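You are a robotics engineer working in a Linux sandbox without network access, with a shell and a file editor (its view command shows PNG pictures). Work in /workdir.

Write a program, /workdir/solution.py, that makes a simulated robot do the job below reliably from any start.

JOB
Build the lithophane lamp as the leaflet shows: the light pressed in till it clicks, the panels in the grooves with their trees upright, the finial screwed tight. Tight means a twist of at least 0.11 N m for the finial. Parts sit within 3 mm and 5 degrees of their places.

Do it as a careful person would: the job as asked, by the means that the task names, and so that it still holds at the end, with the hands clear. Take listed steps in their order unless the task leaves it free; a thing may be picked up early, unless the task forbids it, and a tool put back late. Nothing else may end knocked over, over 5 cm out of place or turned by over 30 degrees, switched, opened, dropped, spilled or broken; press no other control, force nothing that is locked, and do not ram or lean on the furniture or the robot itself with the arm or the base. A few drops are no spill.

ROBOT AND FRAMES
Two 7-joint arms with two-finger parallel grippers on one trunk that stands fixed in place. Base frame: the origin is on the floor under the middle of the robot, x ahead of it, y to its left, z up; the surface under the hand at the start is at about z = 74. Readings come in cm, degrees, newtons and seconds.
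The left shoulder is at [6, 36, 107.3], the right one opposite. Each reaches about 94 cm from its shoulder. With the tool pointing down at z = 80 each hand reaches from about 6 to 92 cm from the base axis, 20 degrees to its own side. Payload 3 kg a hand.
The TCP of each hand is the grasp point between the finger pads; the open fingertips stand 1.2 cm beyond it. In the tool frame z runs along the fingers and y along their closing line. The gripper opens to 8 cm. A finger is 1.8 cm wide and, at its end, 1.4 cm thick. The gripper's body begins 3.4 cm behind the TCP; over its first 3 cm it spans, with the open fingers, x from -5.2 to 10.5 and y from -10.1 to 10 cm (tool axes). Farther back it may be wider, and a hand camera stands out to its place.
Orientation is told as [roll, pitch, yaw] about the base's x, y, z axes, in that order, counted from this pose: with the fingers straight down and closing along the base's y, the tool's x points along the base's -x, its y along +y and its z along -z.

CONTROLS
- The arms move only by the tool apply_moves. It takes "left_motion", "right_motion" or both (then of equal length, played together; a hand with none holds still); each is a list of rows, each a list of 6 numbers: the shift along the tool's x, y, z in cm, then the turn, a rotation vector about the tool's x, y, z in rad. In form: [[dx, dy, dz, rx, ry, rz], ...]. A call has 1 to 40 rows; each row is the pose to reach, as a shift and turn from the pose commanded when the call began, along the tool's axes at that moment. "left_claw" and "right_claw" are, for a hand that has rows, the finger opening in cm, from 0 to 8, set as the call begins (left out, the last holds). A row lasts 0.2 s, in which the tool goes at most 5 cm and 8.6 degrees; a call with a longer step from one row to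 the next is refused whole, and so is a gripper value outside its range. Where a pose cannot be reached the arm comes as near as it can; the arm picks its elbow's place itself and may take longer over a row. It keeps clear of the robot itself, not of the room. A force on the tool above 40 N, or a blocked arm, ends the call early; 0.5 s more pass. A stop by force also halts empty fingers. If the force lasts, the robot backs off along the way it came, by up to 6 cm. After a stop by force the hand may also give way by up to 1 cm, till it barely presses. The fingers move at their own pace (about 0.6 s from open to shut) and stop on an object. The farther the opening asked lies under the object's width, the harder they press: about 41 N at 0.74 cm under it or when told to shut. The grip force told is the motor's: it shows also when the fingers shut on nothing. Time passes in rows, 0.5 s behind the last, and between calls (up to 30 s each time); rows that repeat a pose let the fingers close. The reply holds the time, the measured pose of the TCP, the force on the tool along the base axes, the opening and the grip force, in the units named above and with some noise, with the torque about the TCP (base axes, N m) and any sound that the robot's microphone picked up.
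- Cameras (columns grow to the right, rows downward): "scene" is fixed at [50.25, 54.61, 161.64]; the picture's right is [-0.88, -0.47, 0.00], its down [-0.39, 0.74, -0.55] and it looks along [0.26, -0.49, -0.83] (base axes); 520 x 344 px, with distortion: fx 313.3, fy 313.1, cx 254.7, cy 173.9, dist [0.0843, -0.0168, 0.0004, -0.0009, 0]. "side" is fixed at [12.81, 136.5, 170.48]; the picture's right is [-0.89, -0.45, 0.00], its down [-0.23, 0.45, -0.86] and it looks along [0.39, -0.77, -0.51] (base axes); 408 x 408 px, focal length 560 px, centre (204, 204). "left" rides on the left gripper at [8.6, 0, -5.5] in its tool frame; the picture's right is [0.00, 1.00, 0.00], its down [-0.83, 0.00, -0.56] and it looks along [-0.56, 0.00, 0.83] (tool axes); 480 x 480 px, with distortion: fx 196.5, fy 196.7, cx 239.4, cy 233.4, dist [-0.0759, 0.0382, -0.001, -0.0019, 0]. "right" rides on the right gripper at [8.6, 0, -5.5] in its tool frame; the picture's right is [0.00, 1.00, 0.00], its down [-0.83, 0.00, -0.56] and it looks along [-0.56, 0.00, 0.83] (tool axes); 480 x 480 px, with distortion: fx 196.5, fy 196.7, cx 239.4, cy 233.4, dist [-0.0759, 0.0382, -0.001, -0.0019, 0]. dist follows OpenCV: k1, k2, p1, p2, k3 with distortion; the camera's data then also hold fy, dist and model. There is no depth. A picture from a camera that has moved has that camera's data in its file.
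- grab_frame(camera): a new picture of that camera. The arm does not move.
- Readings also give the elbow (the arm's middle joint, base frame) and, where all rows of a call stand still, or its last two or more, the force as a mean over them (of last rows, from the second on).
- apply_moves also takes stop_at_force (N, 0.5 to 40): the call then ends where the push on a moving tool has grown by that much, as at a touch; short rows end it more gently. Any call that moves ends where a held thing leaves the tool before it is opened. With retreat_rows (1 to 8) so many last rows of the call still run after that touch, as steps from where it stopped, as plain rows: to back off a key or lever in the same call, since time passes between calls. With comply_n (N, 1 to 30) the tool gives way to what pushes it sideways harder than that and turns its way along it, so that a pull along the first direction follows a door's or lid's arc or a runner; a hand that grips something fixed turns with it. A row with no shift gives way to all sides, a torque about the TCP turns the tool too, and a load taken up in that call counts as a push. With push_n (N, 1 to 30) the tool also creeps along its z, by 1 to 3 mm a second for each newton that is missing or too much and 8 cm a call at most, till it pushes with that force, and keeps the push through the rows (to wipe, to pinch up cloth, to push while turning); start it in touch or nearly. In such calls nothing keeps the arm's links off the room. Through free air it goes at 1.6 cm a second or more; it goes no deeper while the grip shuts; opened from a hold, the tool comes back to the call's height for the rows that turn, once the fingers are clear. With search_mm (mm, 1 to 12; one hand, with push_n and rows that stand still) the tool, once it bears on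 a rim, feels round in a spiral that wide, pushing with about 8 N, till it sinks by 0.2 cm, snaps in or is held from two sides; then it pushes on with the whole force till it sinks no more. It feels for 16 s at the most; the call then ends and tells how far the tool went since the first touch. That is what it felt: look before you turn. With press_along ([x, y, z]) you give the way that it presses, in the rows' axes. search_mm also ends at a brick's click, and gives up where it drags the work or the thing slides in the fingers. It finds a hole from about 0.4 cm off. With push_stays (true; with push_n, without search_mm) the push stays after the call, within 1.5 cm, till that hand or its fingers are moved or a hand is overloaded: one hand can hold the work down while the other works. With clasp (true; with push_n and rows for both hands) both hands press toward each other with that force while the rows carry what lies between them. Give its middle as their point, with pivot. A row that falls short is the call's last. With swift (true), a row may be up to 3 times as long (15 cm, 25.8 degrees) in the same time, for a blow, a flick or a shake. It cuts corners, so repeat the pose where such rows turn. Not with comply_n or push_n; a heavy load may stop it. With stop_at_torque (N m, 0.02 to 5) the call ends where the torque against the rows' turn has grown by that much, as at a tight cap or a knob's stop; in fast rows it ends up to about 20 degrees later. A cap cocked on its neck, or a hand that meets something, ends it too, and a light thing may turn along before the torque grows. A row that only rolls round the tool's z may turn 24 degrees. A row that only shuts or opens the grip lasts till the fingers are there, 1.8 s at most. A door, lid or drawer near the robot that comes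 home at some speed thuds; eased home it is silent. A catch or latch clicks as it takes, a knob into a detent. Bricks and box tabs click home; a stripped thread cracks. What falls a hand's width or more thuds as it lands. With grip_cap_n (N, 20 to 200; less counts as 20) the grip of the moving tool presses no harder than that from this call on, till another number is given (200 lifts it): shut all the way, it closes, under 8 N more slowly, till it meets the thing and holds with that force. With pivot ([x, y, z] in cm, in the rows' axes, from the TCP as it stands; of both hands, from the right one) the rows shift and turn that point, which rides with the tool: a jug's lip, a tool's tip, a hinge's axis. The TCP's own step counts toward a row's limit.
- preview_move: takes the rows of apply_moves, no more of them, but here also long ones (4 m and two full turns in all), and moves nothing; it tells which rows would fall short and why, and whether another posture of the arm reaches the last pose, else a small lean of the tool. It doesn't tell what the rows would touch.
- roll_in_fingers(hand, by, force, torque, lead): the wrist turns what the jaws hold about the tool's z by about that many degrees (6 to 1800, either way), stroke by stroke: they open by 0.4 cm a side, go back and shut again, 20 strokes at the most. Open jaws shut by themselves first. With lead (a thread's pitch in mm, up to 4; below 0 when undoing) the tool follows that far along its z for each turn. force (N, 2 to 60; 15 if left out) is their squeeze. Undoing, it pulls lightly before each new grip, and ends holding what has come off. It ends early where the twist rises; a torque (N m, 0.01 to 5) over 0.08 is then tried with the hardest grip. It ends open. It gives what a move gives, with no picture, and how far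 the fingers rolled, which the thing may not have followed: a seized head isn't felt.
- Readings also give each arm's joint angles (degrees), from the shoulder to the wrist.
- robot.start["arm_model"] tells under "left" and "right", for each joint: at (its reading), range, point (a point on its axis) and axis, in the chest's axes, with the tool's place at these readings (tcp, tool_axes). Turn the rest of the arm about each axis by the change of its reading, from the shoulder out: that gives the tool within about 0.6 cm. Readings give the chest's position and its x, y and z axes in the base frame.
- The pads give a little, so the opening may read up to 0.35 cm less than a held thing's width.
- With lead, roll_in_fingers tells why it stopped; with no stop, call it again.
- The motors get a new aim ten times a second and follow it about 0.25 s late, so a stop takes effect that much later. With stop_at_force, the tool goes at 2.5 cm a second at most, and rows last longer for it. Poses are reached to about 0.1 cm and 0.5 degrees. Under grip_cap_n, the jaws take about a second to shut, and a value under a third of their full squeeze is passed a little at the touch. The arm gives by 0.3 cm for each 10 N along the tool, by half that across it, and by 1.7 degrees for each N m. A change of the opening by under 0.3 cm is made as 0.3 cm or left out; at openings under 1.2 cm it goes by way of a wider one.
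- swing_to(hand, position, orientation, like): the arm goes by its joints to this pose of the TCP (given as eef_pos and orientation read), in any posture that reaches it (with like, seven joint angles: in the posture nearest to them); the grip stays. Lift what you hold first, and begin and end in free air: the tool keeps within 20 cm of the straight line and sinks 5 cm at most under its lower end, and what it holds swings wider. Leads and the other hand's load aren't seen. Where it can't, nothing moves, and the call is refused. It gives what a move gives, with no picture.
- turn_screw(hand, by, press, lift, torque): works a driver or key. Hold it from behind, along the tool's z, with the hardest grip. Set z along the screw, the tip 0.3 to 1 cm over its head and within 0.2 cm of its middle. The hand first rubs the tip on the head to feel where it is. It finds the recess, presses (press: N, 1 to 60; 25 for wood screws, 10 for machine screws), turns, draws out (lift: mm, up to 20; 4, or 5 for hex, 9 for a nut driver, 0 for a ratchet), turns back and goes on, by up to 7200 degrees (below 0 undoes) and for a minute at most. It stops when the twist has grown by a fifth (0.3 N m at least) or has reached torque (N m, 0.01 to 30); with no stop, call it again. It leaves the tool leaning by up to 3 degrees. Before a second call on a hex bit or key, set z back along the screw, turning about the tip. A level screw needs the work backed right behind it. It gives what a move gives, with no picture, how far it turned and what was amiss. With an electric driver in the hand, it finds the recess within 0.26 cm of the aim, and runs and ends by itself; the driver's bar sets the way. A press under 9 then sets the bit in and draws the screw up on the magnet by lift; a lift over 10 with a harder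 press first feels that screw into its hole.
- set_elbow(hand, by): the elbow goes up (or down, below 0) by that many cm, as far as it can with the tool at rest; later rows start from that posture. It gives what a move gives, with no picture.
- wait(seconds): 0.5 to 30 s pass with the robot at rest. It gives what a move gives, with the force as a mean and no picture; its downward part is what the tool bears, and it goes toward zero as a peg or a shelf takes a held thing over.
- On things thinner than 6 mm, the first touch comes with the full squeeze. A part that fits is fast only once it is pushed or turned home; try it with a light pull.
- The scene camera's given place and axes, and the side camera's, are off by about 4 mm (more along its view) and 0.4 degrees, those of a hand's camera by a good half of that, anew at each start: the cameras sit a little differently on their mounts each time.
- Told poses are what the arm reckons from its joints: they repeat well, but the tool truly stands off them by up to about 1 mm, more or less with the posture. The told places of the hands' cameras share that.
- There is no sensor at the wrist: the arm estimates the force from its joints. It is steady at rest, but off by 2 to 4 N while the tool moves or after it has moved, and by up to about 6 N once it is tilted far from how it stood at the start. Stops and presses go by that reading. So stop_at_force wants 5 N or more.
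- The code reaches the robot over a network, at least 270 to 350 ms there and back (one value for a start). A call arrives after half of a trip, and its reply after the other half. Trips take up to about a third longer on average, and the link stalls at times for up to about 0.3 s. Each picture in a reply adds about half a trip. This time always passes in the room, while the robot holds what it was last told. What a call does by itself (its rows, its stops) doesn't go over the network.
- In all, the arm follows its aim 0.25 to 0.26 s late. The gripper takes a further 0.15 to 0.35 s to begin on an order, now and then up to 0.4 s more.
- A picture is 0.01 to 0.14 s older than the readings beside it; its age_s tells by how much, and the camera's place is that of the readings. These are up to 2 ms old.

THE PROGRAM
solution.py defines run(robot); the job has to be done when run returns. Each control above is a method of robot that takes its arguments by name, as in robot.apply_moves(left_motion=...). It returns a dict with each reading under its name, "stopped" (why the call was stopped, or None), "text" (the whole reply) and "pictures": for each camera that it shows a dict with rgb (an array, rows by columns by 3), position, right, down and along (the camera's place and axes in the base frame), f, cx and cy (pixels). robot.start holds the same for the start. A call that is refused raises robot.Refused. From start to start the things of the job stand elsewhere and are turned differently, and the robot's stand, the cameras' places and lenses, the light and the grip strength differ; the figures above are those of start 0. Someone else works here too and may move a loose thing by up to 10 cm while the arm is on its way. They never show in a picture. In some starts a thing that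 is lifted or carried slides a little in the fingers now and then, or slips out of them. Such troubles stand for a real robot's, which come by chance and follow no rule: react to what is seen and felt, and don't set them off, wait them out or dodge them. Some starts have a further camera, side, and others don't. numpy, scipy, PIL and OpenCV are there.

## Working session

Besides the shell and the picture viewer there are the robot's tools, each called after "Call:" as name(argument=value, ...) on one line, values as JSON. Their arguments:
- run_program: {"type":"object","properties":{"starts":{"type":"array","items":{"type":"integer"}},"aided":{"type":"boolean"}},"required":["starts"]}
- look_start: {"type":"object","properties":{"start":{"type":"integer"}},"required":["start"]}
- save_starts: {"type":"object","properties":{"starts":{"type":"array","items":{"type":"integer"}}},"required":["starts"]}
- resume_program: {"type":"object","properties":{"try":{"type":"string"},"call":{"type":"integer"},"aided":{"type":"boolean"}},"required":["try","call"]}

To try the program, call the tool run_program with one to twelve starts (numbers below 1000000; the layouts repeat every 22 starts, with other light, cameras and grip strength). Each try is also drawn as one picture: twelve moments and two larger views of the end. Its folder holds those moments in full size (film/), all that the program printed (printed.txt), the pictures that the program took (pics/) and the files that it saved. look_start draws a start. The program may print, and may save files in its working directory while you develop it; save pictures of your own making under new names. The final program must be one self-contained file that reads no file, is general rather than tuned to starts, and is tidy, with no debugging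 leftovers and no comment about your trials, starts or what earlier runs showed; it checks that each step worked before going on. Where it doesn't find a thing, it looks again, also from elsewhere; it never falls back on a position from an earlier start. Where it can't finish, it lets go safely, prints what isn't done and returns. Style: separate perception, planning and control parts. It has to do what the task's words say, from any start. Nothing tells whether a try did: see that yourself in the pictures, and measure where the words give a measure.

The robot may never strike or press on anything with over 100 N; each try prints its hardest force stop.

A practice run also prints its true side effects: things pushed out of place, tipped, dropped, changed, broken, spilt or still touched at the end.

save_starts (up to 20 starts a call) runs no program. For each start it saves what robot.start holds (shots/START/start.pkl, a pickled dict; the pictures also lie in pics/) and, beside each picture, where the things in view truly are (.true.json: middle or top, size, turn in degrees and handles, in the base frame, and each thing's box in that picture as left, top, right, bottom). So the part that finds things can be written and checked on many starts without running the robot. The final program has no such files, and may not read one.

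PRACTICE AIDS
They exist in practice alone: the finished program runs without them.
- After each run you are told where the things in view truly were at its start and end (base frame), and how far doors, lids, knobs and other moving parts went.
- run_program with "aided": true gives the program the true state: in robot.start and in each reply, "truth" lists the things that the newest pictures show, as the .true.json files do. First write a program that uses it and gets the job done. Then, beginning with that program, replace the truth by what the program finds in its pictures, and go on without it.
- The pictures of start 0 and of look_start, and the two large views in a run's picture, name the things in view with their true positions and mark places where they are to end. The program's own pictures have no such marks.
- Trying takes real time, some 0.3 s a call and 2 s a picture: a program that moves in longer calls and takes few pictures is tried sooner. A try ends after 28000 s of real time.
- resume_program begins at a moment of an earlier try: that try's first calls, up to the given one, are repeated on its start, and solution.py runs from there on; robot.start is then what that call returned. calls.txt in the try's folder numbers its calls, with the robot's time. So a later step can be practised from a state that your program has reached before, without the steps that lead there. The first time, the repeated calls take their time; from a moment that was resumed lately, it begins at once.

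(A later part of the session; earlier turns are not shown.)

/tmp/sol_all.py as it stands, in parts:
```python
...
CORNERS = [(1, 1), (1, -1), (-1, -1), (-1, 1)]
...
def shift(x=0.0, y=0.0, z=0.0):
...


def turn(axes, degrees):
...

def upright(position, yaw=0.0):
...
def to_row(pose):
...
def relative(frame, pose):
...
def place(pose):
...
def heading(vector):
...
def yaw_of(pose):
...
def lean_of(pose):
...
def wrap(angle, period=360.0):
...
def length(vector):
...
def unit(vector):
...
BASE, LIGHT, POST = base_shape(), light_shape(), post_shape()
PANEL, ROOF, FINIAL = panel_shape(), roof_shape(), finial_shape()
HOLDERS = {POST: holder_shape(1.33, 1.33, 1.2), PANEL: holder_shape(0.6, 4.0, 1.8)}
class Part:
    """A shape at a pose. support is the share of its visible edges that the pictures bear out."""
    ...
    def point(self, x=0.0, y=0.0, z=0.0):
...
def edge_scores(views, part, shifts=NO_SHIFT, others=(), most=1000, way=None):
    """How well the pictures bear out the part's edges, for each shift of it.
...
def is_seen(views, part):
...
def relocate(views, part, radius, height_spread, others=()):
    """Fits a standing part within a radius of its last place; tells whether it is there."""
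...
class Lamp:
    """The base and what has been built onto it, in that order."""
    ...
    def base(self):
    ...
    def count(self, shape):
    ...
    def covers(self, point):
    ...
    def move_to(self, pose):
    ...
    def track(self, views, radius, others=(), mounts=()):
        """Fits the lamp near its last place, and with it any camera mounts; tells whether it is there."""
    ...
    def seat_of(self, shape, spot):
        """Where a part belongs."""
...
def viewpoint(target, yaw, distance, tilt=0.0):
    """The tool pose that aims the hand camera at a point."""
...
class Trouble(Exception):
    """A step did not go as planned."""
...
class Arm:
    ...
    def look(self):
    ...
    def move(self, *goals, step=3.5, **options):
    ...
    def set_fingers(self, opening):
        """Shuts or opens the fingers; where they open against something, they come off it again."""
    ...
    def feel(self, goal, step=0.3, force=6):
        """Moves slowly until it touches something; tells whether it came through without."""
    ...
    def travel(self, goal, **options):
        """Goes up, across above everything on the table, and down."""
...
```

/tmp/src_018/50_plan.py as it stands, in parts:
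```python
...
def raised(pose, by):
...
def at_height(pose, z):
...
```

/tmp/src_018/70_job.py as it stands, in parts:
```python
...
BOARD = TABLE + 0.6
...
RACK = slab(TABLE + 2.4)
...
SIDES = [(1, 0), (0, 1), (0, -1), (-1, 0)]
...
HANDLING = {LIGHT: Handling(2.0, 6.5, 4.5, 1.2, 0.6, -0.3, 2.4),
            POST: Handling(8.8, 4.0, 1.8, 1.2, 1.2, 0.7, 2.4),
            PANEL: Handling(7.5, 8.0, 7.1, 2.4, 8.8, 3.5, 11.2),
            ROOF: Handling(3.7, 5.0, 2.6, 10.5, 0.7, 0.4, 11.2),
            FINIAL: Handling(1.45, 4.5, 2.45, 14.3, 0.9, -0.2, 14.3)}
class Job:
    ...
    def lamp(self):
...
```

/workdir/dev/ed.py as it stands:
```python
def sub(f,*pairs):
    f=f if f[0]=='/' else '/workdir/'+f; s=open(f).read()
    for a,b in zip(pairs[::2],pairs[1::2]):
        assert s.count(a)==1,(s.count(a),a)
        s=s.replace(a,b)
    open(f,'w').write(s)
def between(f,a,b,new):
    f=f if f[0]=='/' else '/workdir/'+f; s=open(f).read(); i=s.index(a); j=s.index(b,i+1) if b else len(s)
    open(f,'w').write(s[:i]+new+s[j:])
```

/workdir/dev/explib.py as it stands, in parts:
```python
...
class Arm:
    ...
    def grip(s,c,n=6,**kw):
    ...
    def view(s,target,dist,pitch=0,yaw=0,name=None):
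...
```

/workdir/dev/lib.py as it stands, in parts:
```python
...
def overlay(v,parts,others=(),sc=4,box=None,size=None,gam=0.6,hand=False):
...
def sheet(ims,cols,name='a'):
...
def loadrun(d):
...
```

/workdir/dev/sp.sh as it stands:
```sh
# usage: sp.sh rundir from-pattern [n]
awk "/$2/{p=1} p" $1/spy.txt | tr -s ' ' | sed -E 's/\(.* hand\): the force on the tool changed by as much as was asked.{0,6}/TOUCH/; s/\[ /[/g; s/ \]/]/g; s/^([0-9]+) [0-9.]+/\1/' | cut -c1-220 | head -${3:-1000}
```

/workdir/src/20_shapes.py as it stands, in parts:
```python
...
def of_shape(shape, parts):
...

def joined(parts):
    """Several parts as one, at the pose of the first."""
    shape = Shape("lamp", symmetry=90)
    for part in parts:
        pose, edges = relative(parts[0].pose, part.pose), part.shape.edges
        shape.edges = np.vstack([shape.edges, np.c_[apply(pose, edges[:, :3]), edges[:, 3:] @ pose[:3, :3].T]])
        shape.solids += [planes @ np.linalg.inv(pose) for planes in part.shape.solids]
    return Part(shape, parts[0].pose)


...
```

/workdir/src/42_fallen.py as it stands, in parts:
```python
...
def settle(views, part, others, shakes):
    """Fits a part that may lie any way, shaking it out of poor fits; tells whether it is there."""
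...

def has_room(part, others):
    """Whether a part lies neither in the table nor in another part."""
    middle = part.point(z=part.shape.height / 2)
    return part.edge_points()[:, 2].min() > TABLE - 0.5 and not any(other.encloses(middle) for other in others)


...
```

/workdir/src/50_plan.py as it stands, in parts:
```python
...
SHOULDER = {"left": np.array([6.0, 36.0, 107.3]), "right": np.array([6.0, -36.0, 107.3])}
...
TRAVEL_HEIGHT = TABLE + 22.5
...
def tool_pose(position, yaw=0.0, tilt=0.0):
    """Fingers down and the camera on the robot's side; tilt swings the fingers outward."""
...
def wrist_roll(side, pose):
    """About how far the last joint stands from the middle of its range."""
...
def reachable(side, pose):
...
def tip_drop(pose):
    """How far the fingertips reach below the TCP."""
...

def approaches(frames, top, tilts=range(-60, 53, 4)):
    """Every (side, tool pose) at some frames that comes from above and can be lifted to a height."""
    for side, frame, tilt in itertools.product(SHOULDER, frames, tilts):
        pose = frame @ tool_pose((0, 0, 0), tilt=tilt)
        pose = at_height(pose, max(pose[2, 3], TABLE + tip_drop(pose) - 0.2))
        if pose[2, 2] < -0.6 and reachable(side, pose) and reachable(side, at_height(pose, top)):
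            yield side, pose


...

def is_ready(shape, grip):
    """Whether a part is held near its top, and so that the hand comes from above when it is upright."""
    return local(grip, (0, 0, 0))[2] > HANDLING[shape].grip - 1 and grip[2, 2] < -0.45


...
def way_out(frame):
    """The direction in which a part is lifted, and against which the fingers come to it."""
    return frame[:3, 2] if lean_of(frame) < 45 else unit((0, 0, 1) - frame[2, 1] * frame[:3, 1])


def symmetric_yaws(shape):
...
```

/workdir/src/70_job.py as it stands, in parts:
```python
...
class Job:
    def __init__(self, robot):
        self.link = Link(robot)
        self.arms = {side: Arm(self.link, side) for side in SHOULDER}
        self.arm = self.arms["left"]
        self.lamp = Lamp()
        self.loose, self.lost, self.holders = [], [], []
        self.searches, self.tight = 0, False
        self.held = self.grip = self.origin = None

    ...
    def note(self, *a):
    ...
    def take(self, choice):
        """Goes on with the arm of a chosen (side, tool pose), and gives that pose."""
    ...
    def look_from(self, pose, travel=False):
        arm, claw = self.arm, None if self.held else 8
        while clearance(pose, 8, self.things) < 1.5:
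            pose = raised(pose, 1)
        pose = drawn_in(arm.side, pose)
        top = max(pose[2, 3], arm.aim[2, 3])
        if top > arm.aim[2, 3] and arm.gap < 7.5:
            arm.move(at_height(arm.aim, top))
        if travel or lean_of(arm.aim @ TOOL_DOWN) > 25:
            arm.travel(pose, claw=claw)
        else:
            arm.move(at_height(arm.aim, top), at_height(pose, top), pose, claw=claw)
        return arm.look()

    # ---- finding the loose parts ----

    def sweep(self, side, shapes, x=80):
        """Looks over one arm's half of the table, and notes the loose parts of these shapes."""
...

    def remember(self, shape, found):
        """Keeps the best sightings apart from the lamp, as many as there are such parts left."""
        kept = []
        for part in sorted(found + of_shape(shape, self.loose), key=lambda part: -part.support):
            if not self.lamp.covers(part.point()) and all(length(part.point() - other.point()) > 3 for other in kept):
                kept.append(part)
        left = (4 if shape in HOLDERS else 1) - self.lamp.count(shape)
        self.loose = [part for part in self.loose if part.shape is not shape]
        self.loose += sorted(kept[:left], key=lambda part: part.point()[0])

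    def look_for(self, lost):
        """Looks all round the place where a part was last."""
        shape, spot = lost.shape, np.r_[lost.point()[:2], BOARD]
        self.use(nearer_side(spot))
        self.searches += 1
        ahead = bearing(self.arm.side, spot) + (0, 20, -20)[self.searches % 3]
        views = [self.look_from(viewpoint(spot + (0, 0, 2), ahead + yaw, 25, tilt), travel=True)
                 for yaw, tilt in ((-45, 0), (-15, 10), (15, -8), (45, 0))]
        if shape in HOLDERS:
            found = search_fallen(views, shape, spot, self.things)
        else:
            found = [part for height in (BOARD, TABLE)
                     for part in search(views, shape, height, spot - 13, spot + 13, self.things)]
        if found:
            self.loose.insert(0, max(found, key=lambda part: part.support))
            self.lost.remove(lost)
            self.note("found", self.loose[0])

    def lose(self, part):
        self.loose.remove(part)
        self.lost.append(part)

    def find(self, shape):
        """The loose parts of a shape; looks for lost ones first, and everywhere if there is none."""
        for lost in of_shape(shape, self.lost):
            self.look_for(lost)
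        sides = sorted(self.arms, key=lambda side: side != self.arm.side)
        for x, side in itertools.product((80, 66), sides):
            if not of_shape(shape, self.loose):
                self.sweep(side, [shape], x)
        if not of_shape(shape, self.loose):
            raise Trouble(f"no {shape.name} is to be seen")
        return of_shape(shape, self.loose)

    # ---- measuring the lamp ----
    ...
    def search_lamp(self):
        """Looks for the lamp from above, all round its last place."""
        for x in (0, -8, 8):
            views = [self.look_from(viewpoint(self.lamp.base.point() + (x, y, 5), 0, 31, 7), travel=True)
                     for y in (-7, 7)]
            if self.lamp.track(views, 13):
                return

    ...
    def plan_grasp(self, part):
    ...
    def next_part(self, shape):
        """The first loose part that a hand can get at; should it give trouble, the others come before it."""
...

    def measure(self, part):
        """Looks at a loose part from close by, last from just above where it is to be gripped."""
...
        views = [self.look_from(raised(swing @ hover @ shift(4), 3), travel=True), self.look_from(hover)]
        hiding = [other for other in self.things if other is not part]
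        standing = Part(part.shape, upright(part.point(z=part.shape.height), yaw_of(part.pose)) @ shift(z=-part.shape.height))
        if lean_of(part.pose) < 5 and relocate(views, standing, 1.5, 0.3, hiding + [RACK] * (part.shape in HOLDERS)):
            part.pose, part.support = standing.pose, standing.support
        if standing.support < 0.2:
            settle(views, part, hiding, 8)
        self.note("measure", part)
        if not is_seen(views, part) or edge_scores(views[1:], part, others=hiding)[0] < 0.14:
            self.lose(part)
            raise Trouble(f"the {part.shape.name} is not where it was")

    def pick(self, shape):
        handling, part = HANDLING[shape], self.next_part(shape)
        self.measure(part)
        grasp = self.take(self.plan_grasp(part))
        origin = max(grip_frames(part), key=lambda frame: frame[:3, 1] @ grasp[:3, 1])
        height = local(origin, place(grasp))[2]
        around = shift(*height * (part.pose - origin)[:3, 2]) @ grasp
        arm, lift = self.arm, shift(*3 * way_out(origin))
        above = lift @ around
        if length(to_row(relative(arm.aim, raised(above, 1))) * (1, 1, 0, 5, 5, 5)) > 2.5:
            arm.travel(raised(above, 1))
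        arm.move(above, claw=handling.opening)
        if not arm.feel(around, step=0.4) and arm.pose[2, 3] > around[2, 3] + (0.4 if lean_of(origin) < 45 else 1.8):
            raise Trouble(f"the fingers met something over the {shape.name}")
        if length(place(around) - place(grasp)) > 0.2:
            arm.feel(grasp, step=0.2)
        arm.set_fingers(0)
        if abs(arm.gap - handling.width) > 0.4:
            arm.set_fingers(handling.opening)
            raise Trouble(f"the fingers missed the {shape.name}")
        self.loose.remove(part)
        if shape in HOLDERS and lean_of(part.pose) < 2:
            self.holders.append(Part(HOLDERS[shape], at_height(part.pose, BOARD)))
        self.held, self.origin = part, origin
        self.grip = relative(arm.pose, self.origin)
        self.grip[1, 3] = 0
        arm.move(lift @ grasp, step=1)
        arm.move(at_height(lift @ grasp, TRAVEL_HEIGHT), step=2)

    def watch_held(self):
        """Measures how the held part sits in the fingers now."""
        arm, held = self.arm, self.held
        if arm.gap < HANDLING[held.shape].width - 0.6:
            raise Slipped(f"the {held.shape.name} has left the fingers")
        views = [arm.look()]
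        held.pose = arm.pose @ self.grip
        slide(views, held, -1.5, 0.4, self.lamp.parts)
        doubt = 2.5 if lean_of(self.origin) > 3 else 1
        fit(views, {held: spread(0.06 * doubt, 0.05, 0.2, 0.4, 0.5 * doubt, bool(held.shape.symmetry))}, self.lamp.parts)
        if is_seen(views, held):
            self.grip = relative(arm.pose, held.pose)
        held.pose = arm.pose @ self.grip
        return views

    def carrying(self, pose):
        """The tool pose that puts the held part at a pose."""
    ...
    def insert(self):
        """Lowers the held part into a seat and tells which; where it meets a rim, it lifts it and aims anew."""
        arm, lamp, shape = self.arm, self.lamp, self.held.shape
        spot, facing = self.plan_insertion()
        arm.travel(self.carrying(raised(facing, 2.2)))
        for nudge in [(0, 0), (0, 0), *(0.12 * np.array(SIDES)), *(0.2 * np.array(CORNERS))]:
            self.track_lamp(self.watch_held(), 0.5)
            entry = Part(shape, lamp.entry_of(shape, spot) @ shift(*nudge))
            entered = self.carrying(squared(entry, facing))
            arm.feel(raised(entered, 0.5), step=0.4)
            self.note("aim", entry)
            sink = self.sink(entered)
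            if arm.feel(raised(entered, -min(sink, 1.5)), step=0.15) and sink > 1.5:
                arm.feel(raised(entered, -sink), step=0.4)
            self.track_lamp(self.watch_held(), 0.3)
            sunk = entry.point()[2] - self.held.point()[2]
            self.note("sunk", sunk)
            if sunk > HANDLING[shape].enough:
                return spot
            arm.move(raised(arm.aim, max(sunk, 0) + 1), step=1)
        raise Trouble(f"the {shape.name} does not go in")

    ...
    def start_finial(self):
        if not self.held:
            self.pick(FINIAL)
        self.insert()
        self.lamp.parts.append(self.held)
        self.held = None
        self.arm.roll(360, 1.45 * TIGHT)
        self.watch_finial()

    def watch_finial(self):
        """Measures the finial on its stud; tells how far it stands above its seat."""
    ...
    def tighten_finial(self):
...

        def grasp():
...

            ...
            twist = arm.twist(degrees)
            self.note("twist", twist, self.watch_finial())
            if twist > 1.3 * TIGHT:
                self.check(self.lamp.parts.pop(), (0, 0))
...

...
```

```bash
cd /workdir && cat > /tmp/a.py <<'E'
exec(open('/workdir/dev/lib.py').read())
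V,M,log=loadrun('runs/029_start17')
for h,m in loadrun('runs/025_start17')[1].items(): M[h].pose=m.pose
for i in [*range(9,16),*range(119,130),*range(135,138)]:
    n,k,o=log[i]
    if isinstance(o,dict) and 'right_eef_pos' in o: print(i,len(k['right_motion']),k.get('right_claw'),k.get('stop_at_force'),o['right_eef_pos'],o['right_orientation'],o['right_finger_gap'],o['right_force'],(o['stopped'] or '')[:260])
for i in (5,16,22,26): print(i,[(t['centre'],t['yaw'],t['tilt']) for t in V[i].truth if 'post' in t['name'] or 'panel board' in t['name']])
sheet([overlay(V[i],[Part(FINIAL,shift(0,0,0))],box=(40,40,440,440),sc=1) for i in (16,26,48,121,119,108)],3)
E
python /tmp/a.py
```

```text
9 4 None None [74.97, -18.9, 86.39] [0.0, 0.1, 0.7] 1.8 [0.8, -2.1, -1.2] 
10 7 None None [74.96, -18.91, 96.57] [0.0, 0.1, 0.7] 1.8 [0.2, -1.6, -0.4] 
11 4 None None [74.45, -18.79, 88.34] [-2.7, 1.1, 0.7] 1.8 [0.4, -2.5, -0.4] 
12 6 4.0 None [74.47, -18.81, 88.38] [-2.7, 1.1, 0.7] 4.0 [0.0, -2.4, -0.1] 
13 6 4.0 None [74.47, -18.81, 88.38] [-2.7, 1.1, 0.7] 4.0 [0.2, -2.5, -0.2] 
14 2 None None [74.45, -18.79, 91.88] [-2.7, 1.0, 0.7] 4.0 [-0.5, -1.0, 0.6] 
15 9 8 None [68.93, -18.25, 91.81] [0.1, -0.1, -11.3] 7.99 [-0.1, -1.4, -0.2] 
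120 11 8 None [50.53, -22.99, 78.99] [0.1, 0.0, 30.1] 7.97 [-1.4, -1.4, 0.8] 
122 2 4.0 None [50.64, -22.91, 78.05] [-0.2, -1.4, 29.7] 3.98 [-1.2, -1.8, -1.1] 
123 9 None 6 [50.72, -22.89, 75.27] [-0.1, -1.3, 29.7] 3.98 [-1.0, -1.4, 0.2] stopped in row 9 (right hand): the force on the tool passed its limit at 40 N (the readings are from after the stop); the commanded pose is now the measured one
124 6 0 None [50.69, -22.9, 75.27] [-0.2, -1.4, 29.6] 1.75 [-1.2, -1.6, 0.1] 
125 4 None None [50.68, -22.9, 78.03] [-0.2, -1.3, 29.7] 1.75 [-1.1, -0.8, -0.3] 
126 11 None None [50.56, -22.92, 96.51] [-0.1, -1.8, 29.6] 1.75 [-0.5, -2.3, -1.4] 
127 11 None None [50.55, -22.98, 78.19] [-0.4, 0.0, 29.6] 1.75 [-0.5, -2.5, 0.0] 
128 11 None 6 [50.6, -22.93, 75.33] [-0.4, -0.6, 29.7] 1.75 [-0.2, -1.2, 2.6] 
129 6 4.0 None [50.54, -23.0, 75.26] [0.1, 0.0, 29.7] 4.05 [-0.1, -1.2, -1.1] 
135 2 4.0 None [50.6, -23.04, 78.03] [0.0, -1.8, 29.7] 4.0 [-1.3, -2.4, 0.0] 
136 9 None 6 [50.62, -23.04, 75.25] [0.0, -1.7, 29.7] 4.0 [-2.5, -3.0, 4.3] 
137 6 0 None [50.59, -23.05, 75.25] [0.0, -1.6, 29.7] 1.87 [-2.5, -2.9, 1.2] stopped in row 1 (right hand): the force on the tool passed its limit at 40 N (the readings are from after the stop); the commanded pose is now the measured one
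5 [([75.0, -18.9, 79.6], -90.0, 0), ([83.4, -18.8, 79.6], -90.0, 0), ([75.0, -26.9, 79.6], -90.0, 0), ([83.4, -26.8, 79.6], -90.0, 0), ([79.2, -16.8, 75.2], -90.0, 0)]
16 [([79.1, -21.9, 75.5], -142.0, 90), ([84.6, -18.8, 79.7], -90.0, 16), ([75.0, -26.8, 79.6], -90.0, 0), ([83.4, -26.8, 79.6], -90.0, 0), ([79.1, -16.8, 75.2], -90.0, 0)]
22 [([79.1, -21.9, 75.5], -142.0, 90), ([84.6, -18.8, 79.7], -90.0, 16), ([75.0, -26.8, 79.6], -90.0, 0), ([83.4, -26.8, 79.6], -90.0, 0), ([79.1, -16.8, 75.2], -90.0, 0)]
26 [([79.1, -21.9, 75.5], -142.0, 90), ([84.6, -18.8, 79.7], -90.0, 16), ([75.0, -26.8, 79.6], -90.0, 0), ([83.4, -26.8, 79.6], -90.0, 0), ([79.1, -16.8, 75.2], -90.0, 0)]
```

View /workdir/view/a.png

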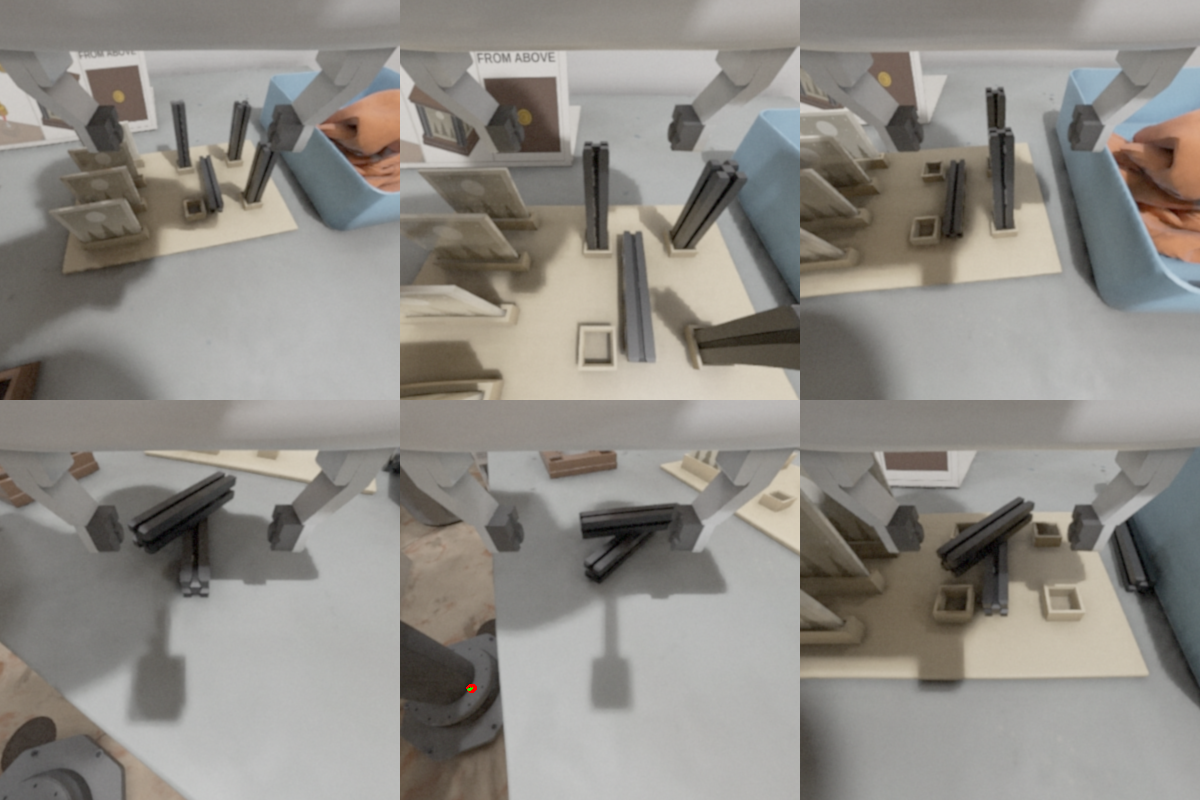

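```bash
cd /workdir && python - <<'E'
exec(open('dev/ed.py').read())
between('src/50_plan.py','def approaches(','def is_ready(','''def approaches(frames, top, tilts=range(-60, 53, 4), bite=2.0):
    """Every (side, tool pose) at some frames that comes from above and can be lifted to a height.

    The fingertips go no farther than bite below a frame.
    """
    for side, frame, tilt in itertools.product(SHOULDER, frames, tilts):
        pose = frame @ tool_pose((0, 0, 0), tilt=tilt)
        pose = raised(pose, max(tip_drop(pose) - bite, 0))
        if pose[2, 2] < -0.6 and reachable(side, pose) and reachable(side, at_height(pose, top)):
            yield side, pose


def is_lying(pose):
    return lean_of(pose) > 55


def bite_of(part):
    return {POST: 0.6, PANEL: 0.35}.get(part.shape, 2.0) if is_lying(part.pose) else 2.0


def grip_frames(part):
    """A part's poses with y along each line that the fingers can close on; they roll a lying post level."""
    pose = part.pose
    if part.shape is POST and is_lying(pose):
        pose = pose @ turn("z", wrap(heading(pose[2]), 90))
    return [pose @ turn("z", yaw) for yaw in symmetric_yaws(part.shape)]


def grasps(part):
    """The ways to take a part so that it can be put in."""
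    frames = [frame @ shift(z=HANDLING[part.shape].grip) for frame in grip_frames(part)]
    return approaches(frames, TRAVEL_HEIGHT, bite=bite_of(part))


def makeshift_grasps(part):
    """The ways to take a fallen part anywhere along its length."""
    heights = np.arange(1, part.shape.height) if is_lying(part.pose) else []
    frames = [frame @ shift(z=z) for frame in grip_frames(part) for z in heights]
    return approaches(frames, TRAVEL_HEIGHT, range(-180, 180, 10), bite_of(part))


''')
sub('src/50_plan.py','''    return frame[:3, 2] if lean_of(frame) < 45 else unit((0, 0, 1) - frame[2, 1] * frame[:3, 1])
''','''    return unit((0, 0, 1) - frame[2, 1] * frame[:3, 1]) if is_lying(frame) else frame[:3, 2]
''')
between('src/70_job.py','    def measure(','    def watch_held(','''    def measure(self, part):
        """Looks at a loose part from close by, last from just above where it is to be gripped."""
        hover = raised(self.take(self.plan_grasp(part)), 4)
        swing = upright(place(hover), -np.copysign(40, wrist_roll(self.arm.side, hover))) @ shift(*-place(hover))
        views = [self.look_from(raised(swing @ hover @ shift(4), 3), travel=True), self.look_from(hover)]
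        found = locate_closely(views, part, [other for other in self.things if other is not part])
        self.note("measure", part)
        if not found:
            self.lose(part)
            raise Trouble(f"the {part.shape.name} is not where it was")

    def grasp(self, part, pose, way):
        """Comes to a tool pose against a way and shuts the fingers; tells whether they hold the part."""
        arm, handling, above = self.arm, HANDLING[part.shape], shift(*3 * way) @ pose
        if length(to_row(relative(arm.aim, raised(above, 1))) * (1, 1, 0, 5, 5, 5)) > 2.5:
            arm.travel(raised(above, 1))
        arm.move(above, claw=handling.opening)
        if not is_lying(part.pose):
            arm.feel(pose, step=0.4)
        elif arm.feel(shift(*0.8 * way) @ pose):
            arm.feel(pose, step=0.07)
        if arm.pose[2, 3] < pose[2, 3] + (1.2 if is_lying(part.pose) else 0.4):
            arm.set_fingers(0)
        if abs(arm.gap - handling.width) < 0.4:
            return True
        arm.set_fingers(handling.opening)
        return False

    def pick(self, shape):
        part = self.next_part(shape)
        self.measure(part)
        pose = self.take(self.plan_grasp(part))
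        arm, origin = self.arm, max(grip_frames(part), key=lambda frame: frame[:3, 1] @ pose[:3, 1])
        if not self.grasp(part, pose, way_out(origin)):
            self.lose(part)
            raise Trouble(f"the fingers missed the {shape.name}")
        self.loose.remove(part)
        self.held, self.origin, self.grip = part, origin, relative(arm.pose, origin)
        self.grip[1, 3] = 0
        if shape in HOLDERS and lean_of(origin) < 2:
            self.holders.append(Part(HOLDERS[shape], at_height(origin, BOARD)))
        elif shape is POST and lean_of(origin) < 25:
            self.origin = upright(place(origin), yaw_of(origin))  # a leaning post binds in its holder
            arm.move(self.carrying(self.origin), step=0.3)
        arm.move(shift(*3 * way_out(self.origin)) @ arm.aim, step=1)
        arm.move(at_height(arm.aim, TRAVEL_HEIGHT), step=2)

''')
sub('src/70_job.py','doubt = 2.5 if lean_of(self.origin) > 3 else 1','doubt = 3 if self.disturbed else 1',
'''        self.grip[1, 3] = 0
''','''        self.grip[1, 3] = 0
        self.disturbed = lean_of(origin) > 2
''','if shape in HOLDERS and lean_of(origin) < 2:','if shape in HOLDERS and not self.disturbed:',
'self.searches, self.tight = 0, False','self.searches, self.tight, self.disturbed = 0, False, False')
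sub('src/42_fallen.py','def has_room(','''def locate_closely(views, part, others):
    """Fits a part near its last pose, standing if it can be; tells whether the last picture shows it there."""
    shape, top = part.shape, part.point(z=part.shape.height)
    trials = []
    if lean_of(part.pose) < 5:
        trials.append(Part(shape, upright(top, yaw_of(part.pose)) @ shift(z=-shape.height)))
        relocate(views, trials[0], 1.5, 0.3, others + [RACK] * (shape in HOLDERS))
    if not trials or trials[0].support < (0.23 if shape is POST else 0.2):
        tips = SIDES + CORNERS if trials and shape is POST else []
        for tip in [(0, 0), *tips]:
            trials.append(Part(shape, part.pose @ turn("xy", 14 * np.array(tip))))
            settle(views, trials[-1], others, 1 if tips else 8)
    best = max(trials, key=lambda trial: trial.support)
    part.pose, part.support = best.pose, best.support
    return is_seen(views, part) and edge_scores(views[-1:], part, others=others)[0] > 0.14


def has_room(''')
E
cat > /tmp/m.py <<'E'
exec(open('/workdir/dev/lib.py').read())
V,M,log=loadrun('runs/029_start17')
for h,m in loadrun('runs/025_start17')[1].items(): M[h].pose=m.pose
import time
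for i,j,c in ((24,26,(83.4,-18.8)),(46,48,(75,-26.9)),(56,58,(83.4,-26.8))):
    p=Part(POST,upright((*c,74.6),0)); t=time.time(); ok=locate_closely([V[i],V[j]],p,[])
    print(ok,p.point(z=5),lean_of(p.pose),yaw_of(p.pose),p.support,time.time()-t,[(t['centre'],t['yaw'],t['tilt']) for t in V[j].truth if 'post' in t['name'] and length(t['centre']-p.point(z=5))<3])
E
python /tmp/m.py; grep -h "## measure post" runs/01[89]*/spy.txt runs/025*/spy.txt | grep -o " s0\.[0-9]*" | sort | uniq -c | tr '\n' ' '
```

```text
True [ 84.556 -18.844  79.728] 16.490767135108797 -0.001211598946781578 0.2727653799540073 2.4862613677978516 [([84.6, -18.8, 79.7], -90.0, 16)]
False [ 78.453 -26.599  78.235] 14.923978537651754 2.891425473647814 0.11010152994067318 2.4248526096343994 [([77.4, -27.4, 79.6], -84.0, 15)]
True [ 84.632 -26.715  79.661] 0.05364696234107653 5.859907119300942 0.32163725908847235 0.5356795787811279 [([84.6, -26.7, 79.6], -84.0, 0)]
      1  s0.25       2  s0.26       2  s0.27       1  s0.28       3  s0.29       1  s0.30       3  s0.31       3  s0.32 
```

```bash
cd /workdir && python - <<'E'
exec(open('dev/ed.py').read())
between('src/70_job.py','    def remember(','    def look_for(','''    def missing(self, shape):
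        return (4 if shape in HOLDERS else 1) - len(of_shape(shape, self.things))

    def remember(self, shape, found):
        """Keeps the best sightings apart from the lamp, as many as there are such parts left, the nearest first."""
        sightings = found + of_shape(shape, self.loose)
        self.loose = [part for part in self.loose if part.shape is not shape]
        for part in sorted(sightings, key=lambda part: -part.support):
            apart = all(length(part.point() - other.point()) > 3 for other in of_shape(shape, self.loose))
            if apart and self.missing(shape) and not self.lamp.covers(part.point()):
                self.loose.append(part)
        self.loose.sort(key=lambda part: part.point()[0])

''')
between('src/70_job.py','    def lose(','        sides = sorted(self.arms','''    def lose(self, part):
        self.loose.remove(part)
        self.lost.append(part)

    def survey_rack(self):
        """Notes anew where the racked parts stand, since the rack may have been moved with all of them."""
        self.holders = []
        self.loose = [part for part in self.loose if not is_racked(part)]
        self.sweep(self.arm.side, HOLDERS)

    def find(self, shape):
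        """The loose parts of a shape; looks for lost ones first, and everywhere if there is none."""
        self.lost = [part for part in self.lost if self.missing(part.shape)]
        for lost in of_shape(shape, self.lost)[::-1][:self.missing(shape)]:
            self.look_for(lost)
''')
sub('src/70_job.py','''        found = locate_closely(views, part, [other for other in self.things if other is not part])
        self.note("measure", part)
        if not found:
            self.lose(part)
''','''        found = locate_closely(views, part, [other for other in self.things if other is not part])
        self.note("measure", part)
        if not found:
            self.lose(part)
            if is_racked(part):
                self.survey_rack()
''','''        for x in (0, -8, 8):
            views = [self.look_from(viewpoint(self.lamp.base.point() + (x, y, 5), 0, 31, 7), travel=True)
''','''        for x in (12, 4, 20) if self.held else (0, -8, 8):
            views = [self.look_from(viewpoint(self.lamp.base.point() + (x, y, 5), 0, 31, 7), travel=True)
''','''"""Looks for the lamp from above, all round its last place."""''','''"""Looks for the lamp from above and past any held part, all round its last place."""''',
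'''        return arm.look()

    # ---- finding''','''        view = arm.look()
        if self.held:
            view.hand = joined([view.hand, Part(self.held.shape, arm.pose @ self.grip)])
        return view

    # ---- finding''','''        arm.travel(self.carrying(raised(facing, 2.2)))
''','''        hover = self.carrying(raised(facing, 2.2))
        arm.travel(at_height(hover, TRAVEL_HEIGHT))
        arm.feel(hover, step=0.5)
''','''            self.note("twist", twist, self.watch_finial())
''','''            self.watch_finial()
            self.note("twist", twist)
''')
sub('src/42_fallen.py','''    part.pose, part.support = best.pose, best.support
    return is_seen(views, part) and edge_scores(views[-1:], part, others=others)[0] > 0.14
''','''    if not is_seen(views, best) or edge_scores(views[-1:], best, others=others)[0] < 0.14:
        return False
    part.pose, part.support = best.pose, best.support
    return True
''')
sub('src/20_shapes.py','def joined(','''def is_racked(part):
    return part.shape in HOLDERS and lean_of(part.pose) < 2


def joined(''')
sub('src/70_job.py','if shape in HOLDERS and not self.disturbed:','if is_racked(part):')
open('dev/moved.py','w').write('''
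_pick=Job.pick; _seen=set()
def _p(self,shape):
    key=(shape.name,self.lamp.count(shape))
    d={('post',1):(-5,4),('panel',1):(3,-6),('finial',0):(4,7)}.get(key)
    if d and key not in _seen:
        for p in self.loose:
            if is_racked(p) or p.shape is shape: p.pose=shift(*d)@p.pose
    _seen.add(key)
    _pick(self,shape)
    d={('post',2):(-7,-6,10),('panel',2):(8,4,-15),('roof',0):(-3,8,0),('finial',0):(6,-6,0)}.get(key)
    if d: self.lamp.move_to(shift(*d[:2])@self.lamp.base.pose@turn('z',d[2]))
Job.pick=_p
''')
E
python dev/res.py runs/025_start17 dev/moved.py
```

```text
(no output)
```

Call:
resume_program(try="025_start17", call=104, aided=true)

```text
start 17: the program ran to its end; ended at 1210 s after 322 calls; force stops 0; side effects: none; picture: runs/030_start17/film.png
truly, at the start (base frame, cm): lamp base middle [81.2, 9.1, 75.2], turned -112.0 degrees; grooved post middle [75.0, -18.9, 79.6], turned -90.0 degrees; picture panel middle [72.5, -8.4, 78.6], turned -90.0 degrees; grooved post middle [83.4, -18.8, 79.6], turned -90.0 degrees; picture panel middle [76.9, -8.3, 78.6], turned -90.0 degrees; grooved post middle [75.0, -26.9, 79.6], turned -90.0 degrees; picture panel middle [81.3, -8.3, 78.6], turned -90.0 degrees; grooved post middle [83.4, -26.8, 79.6], turned -90.0 degrees; picture panel middle [85.7, -8.3, 78.6], turned -90.0 degrees; lamp roof middle [81.4, 42.1, 76.9], turned -88.0 degrees; puck light middle [86.3, 27.2, 75.6], turned -88.0 degrees; finial middle [77.3, 27.0, 76.1], turned -88.0 degrees; lamp roof board middle [81.6, 36.1, 74.3], turned -88.0 degrees; lamp panel board middle [79.2, -16.8, 75.2], turned -90.0 degrees
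truly, at the end (base frame, cm): lamp base middle [56.1, 4.3, 75.2], turned -147.0 degrees; grooved post middle [61.6, 3.2, 80.2], turned -57.0 degrees; picture panel middle [59.4, 6.5, 80.4], turned -57.0 degrees; grooved post middle [54.9, -1.2, 80.2], turned -147.0 degrees; picture panel middle [58.3, 1.0, 80.4], turned -147.0 degrees; grooved post middle [57.2, 9.9, 80.2], turned -57.0 degrees; picture panel middle [53.9, 7.7, 80.4], turned -147.0 degrees; grooved post middle [50.5, 5.5, 80.2], turned -58.0 degrees; picture panel middle [52.7, 2.2, 80.4], turned -57.0 degrees; lamp roof middle [56.0, 4.4, 86.9], turned -147.0 degrees; puck light middle [56.1, 4.3, 76.2], turned -130.0 degrees; finial middle [56.0, 4.4, 89.9], turned -176.0 degrees; lamp roof board middle [81.6, 36.1, 74.3], turned -88.0 degrees; lamp panel board middle [79.1, -16.8, 75.2], turned -90.0 degrees; orange t-shirt middle [81.1, -47.2, 77.6], its own corners (two of the hem, then the upper outer ends) [[81.6, -55.1, 74.5], [80.7, -47.9, 74.5], [90.9, -42.2, 74.5], [73.4, -52.6, 74.5]], the middle of its top edge [83.4, -38.8, 74.9], 21% lying open; laundry bin middle [82.0, -47.5, 78.2], turned 0.0 degrees
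put the posts in: the post is not where it was
put the posts in: the lamp is not where it was
put the panels in: the panel is not where it was
put the panels in: the lamp is not where it was
put the roof on: the lamp is not where it was
start the finial on its stud: the finial is not where it was
start the finial on its stud: the lamp is not where it was
screw the finial tight: the lamp is not where it was
screw the finial tight: the lamp is not where it was
The lamp is built.
```

```bash
cd /workdir; python dev/summ.py runs/030_*; sh dev/sp.sh runs/030_start17 "pick" 900 | grep -A3 "search_lamp" | cut -c1-130
```

```text
030_start17 sunk 1.1 1.2 1.2 1.1 6.2 6.1 6.0 5.8 0.6 0.1 | chk .02 .04 .04 .07 .05 .07 .06 .05 .00 .06 | twist 0.17 | click | rolls 4 | touch 1 reach 0 thud 0
      32 308.0 ## trouble put the posts in the post is not where it was
      65 392.6 ## trouble put the posts in the lamp is not where it was
      135 561.8 ## trouble put the panels in the panel is not where it was
      168 641.7 ## trouble put the panels in the lamp is not where it was
      219 770.6 ## trouble put the roof on the lamp is not where it was
      240 825.3 ## trouble start the finial on its stud the finial is not where it was
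      261 874.4 ## trouble start the finial on its stud the lamp is not where it was
      290 1087.3 ## trouble screw the finial tight the lamp is not where it was
      299 1128.3 ## trouble screw the finial tight the lamp is not where it was
      true: post4 0.14/1/0 panel4 0.11/0/0 roof1 0.15/0/0 light1 0.00/0/0 finial1 0.14/0/0
65 search_lamp
71 lamp [55.95 4. 75.33] s0.21 err [-0.05 -0. 0.13] yaw -0.1 lean 0.2/0
71 insert
73 watch_held
--
168 search_lamp
173 lamp [55.91 3.97 75.22] s0.24 err [-0.09 -0.03 0.02] yaw -0.3 lean 0.3/0
173 insert
175 watch_held
--
219 search_lamp
224 lamp [56.08 4.07 75.25] s0.17 err [0.08 0.07 0.05] yaw -0.1 lean 0.1/0
224 insert
226 watch_held
--
261 search_lamp
266 lamp [55.93 4.09 75.31] s0.26 err [-0.07 0.09 0.11] yaw -0.1 lean 0.2/0
266 insert
268 watch_held
--
290 search_lamp
295 lamp [56.09 4.13 75.33] s0.22 err [-0.01 0.03 0.13] yaw 0.0 lean 0.3/0
298 ! [56.11, 4.07, 90.07] [-1.5, 0.7, -0.5] e wrist rose to the torque asked for 
299 lamp [55.51 4.41 75.31] s0.04 err [-0.59 0.21 0.11] yaw 8.7 lean 0.4/0
--
299 search_lamp
304 lamp [56.15 4.25 75.31] s0.23 err [0.05 0.05 0.11] yaw 0.0 lean 0.2/0
307 ! [56.13, 4.23, 90.06] [-1.0, 1.5, 0.2] e wrist rose to the torque asked for 
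308 lamp [56.13 4.38 75.32] s0.17 err [0.03 0.08 0.12] yaw 1.6 lean 0.2/0
```

```bash
cd /workdir && sh dev/sp.sh runs/030_start17 "^27[0-9] " 40 | cut -c1-120; cat > /tmp/m.py <<'E'
exec(open('/workdir/dev/lib.py').read())
import time
V,M,log=loadrun('runs/030_start17')
for h,m in loadrun('runs/025_start17')[1].items(): M[h].pose=m.pose
def full(pose):
    L=Lamp(); L.parts=[Part(BASE,pose)]
    for sh,spots in ((LIGHT,[(0,0)]),(POST,CORNERS),(PANEL,SIDES),(ROOF,[(0,0)]),(FINIAL,[(0,0)])):
        L.parts+=[Part(sh,L.seat_of(sh,s)) for s in spots]
    return L
for i in V:
  if 274<i<316 and V[i].gap<7:
    T=[t for t in V[i].truth if t['name']=='lamp roof'][0]; s=''
    for dy in (0,12,24,36):
        L=full(upright((T['centre'][0]+.2,T['centre'][1]-.2,74.08),T['yaw']+dy)); t=time.time(); ok=L.track([V[i]],2.1)
        s+=' | %d %s %.1f s%.2f'%(ok,L.base.point()[:2]-T['centre'][:2],wrap(yaw_of(L.base.pose)-T['yaw'],90),edge_scores([V[i]],joined(L.parts))[0])
    print(i,T['yaw'],s,'%.1fs'%(time.time()-t))
E
python /tmp/m.py
```

```text
270 ## aim finial [55.97 4.16 90.91] s0.00 err [-0.03 0.06 -0.29] yaw 0.0 lean 0.3/0
271 ! [56.03, 4.05, 90.53] [-1.3, 0.9, 1.9] 9 TOUCHc 
271 watch_held
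272 finial [56.03 4.19 90.82] s0.28 err [0.03 0.09 0.22] yaw 0.0 lean 0.5/0
272 lamp [55.98 4.12 75.38] s0.35 err [-0.02 0.12 0.18] yaw -0.4 lean 0.5/0
272 ## sunk 0.094
274 lamp [55.98 3.91 75.31] s0.34 err [-0.02 -0.09 0.11] yaw -0.9 lean 0.6/0
274 finial [56.11 3.98 90.69] s0.27 err [0.11 -0.02 0.19] yaw 0.0 lean 0.3/0
278 lamp [56.02 3.96 75.34] s0.15 err [0.02 -0.04 0.14] yaw -0.8 lean 0.5/0
278 finial [56.13 3.99 90.53] s0.25 err [0.13 -0.01 0.23] yaw 0.0 lean 0.5/0
278 ## roll False 0.545
282 lamp [56.05 3.92 75.37] s0.22 err [0.05 -0.08 0.17] yaw -0.9 lean 0.6/0
282 finial [56.11 3.99 90.35] s0.28 err [0.11 -0.01 0.25] yaw 0.0 lean 0.5/0
282 ## roll False 0.328
286 lamp [56.03 3.92 75.36] s0.17 err [0.03 -0.08 0.16] yaw -1.3 lean 0.5/0
286 finial [56.12 3.97 90.16] s0.27 err [0.12 -0.03 0.26] yaw 0.0 lean 1.0/0
286 ## roll False 0.15
289 ! [56.16, 3.85, 90.11] [-0.3, 0.8, 1.2] e wrist rose to the torque asked for 
290 lamp [56.13 4.2 75.37] s0.05 err [0.03 0.1 0.17] yaw 5.9 lean 0.5/0
290 ## trouble screw the finial tight the lamp is not where it was
290 search_lamp
295 lamp [56.09 4.13 75.33] s0.22 err [-0.01 0.03 0.13] yaw 0.0 lean 0.3/0
298 ! [56.11, 4.07, 90.07] [-1.5, 0.7, -0.5] e wrist rose to the torque asked for 
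299 lamp [55.51 4.41 75.31] s0.04 err [-0.59 0.21 0.11] yaw 8.7 lean 0.4/0
299 ## trouble screw the finial tight the lamp is not where it was
299 search_lamp
304 lamp [56.15 4.25 75.31] s0.23 err [0.05 0.05 0.11] yaw 0.0 lean 0.2/0
307 ! [56.13, 4.23, 90.06] [-1.0, 1.5, 0.2] e wrist rose to the torque asked for 
308 lamp [56.13 4.38 75.32] s0.17 err [0.03 0.08 0.12] yaw 1.6 lean 0.2/0
308 finial [56.16 4.38 90.05] s0.25 err [0.06 0.08 0.15] yaw 0.0 lean 0.1/0
308 ## roll True 0.085
315 lamp [56.09 4.37 75.34] s0.18 err [-0.01 0.07 0.14] yaw -0.1 lean 0.3/0
315 finial [56.04 4.46 90.07] s0.32 err [0.04 0.06 0.17] yaw 0.0 lean 1.0/0
315 ## twist 0.17
315 inspect
320 lamp [56.16 4.34 75.3] s0.27 err [0.06 0.04 0.1] yaw 0.0 lean 0.3/0
320 ## check finial [56.13 4.41 90.] s0.34 err [0.13 0.01 0.1] yaw 0.0 lean 0.3/0 0.059
278 -91.0  | 1 [0.079 0.032] 0.4 s0.19 | 1 [0.079 0.032] 0.4 s0.19 | 1 [0.079 0.032] 0.4 s0.19 | 1 [0.079 0.032] 0.4 s0.19 2.1s
282 -91.0  | 1 [ 0.079 -0.061] 0.3 s0.21 | 1 [ 0.079 -0.061] 0.3 s0.21 | 1 [ 0.079 -0.061] 0.3 s0.21 | 1 [ 0.079 -0.061] 0.3 s0.21 2.4s
286 -91.0  | 1 [ 0.079 -0.001] -0.1 s0.19 | 1 [ 0.079 -0.001] -0.1 s0.19 | 1 [ 0.079 -0.001] -0.1 s0.19 | 1 [ 0.079 -0.001] -0.1 s0.19 2.1s
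290 -107.0  | 1 [0.054 0.084] 0.1 s0.18 | 1 [0.054 0.084] 0.1 s0.18 | 1 [0.054 0.084] 0.1 s0.18 | 1 [0.054 0.084] 0.1 s0.18 2.3s
299 -129.0  | 1 [0.091 0.035] 0.2 s0.21 | 1 [0.091 0.035] 0.2 s0.21 | 1 [0.091 0.035] 0.2 s0.21 | 1 [0.091 0.035] 0.2 s0.21 2.2s
308 -144.0  | 1 [0.063 0.029] 0.1 s0.20 | 1 [0.063 0.029] 0.1 s0.20 | 1 [0.063 0.029] 0.1 s0.20 | 1 [0.063 0.029] 0.1 s0.20 2.2s
315 -147.0  | 1 [ 0.111 -0.032] 0.0 s0.20 | 1 [ 0.111 -0.032] 0.0 s0.20 | 1 [ 0.111 -0.032] 0.0 s0.20 | 1 [ 0.111 -0.032] 0.0 s0.20 2.3s
```

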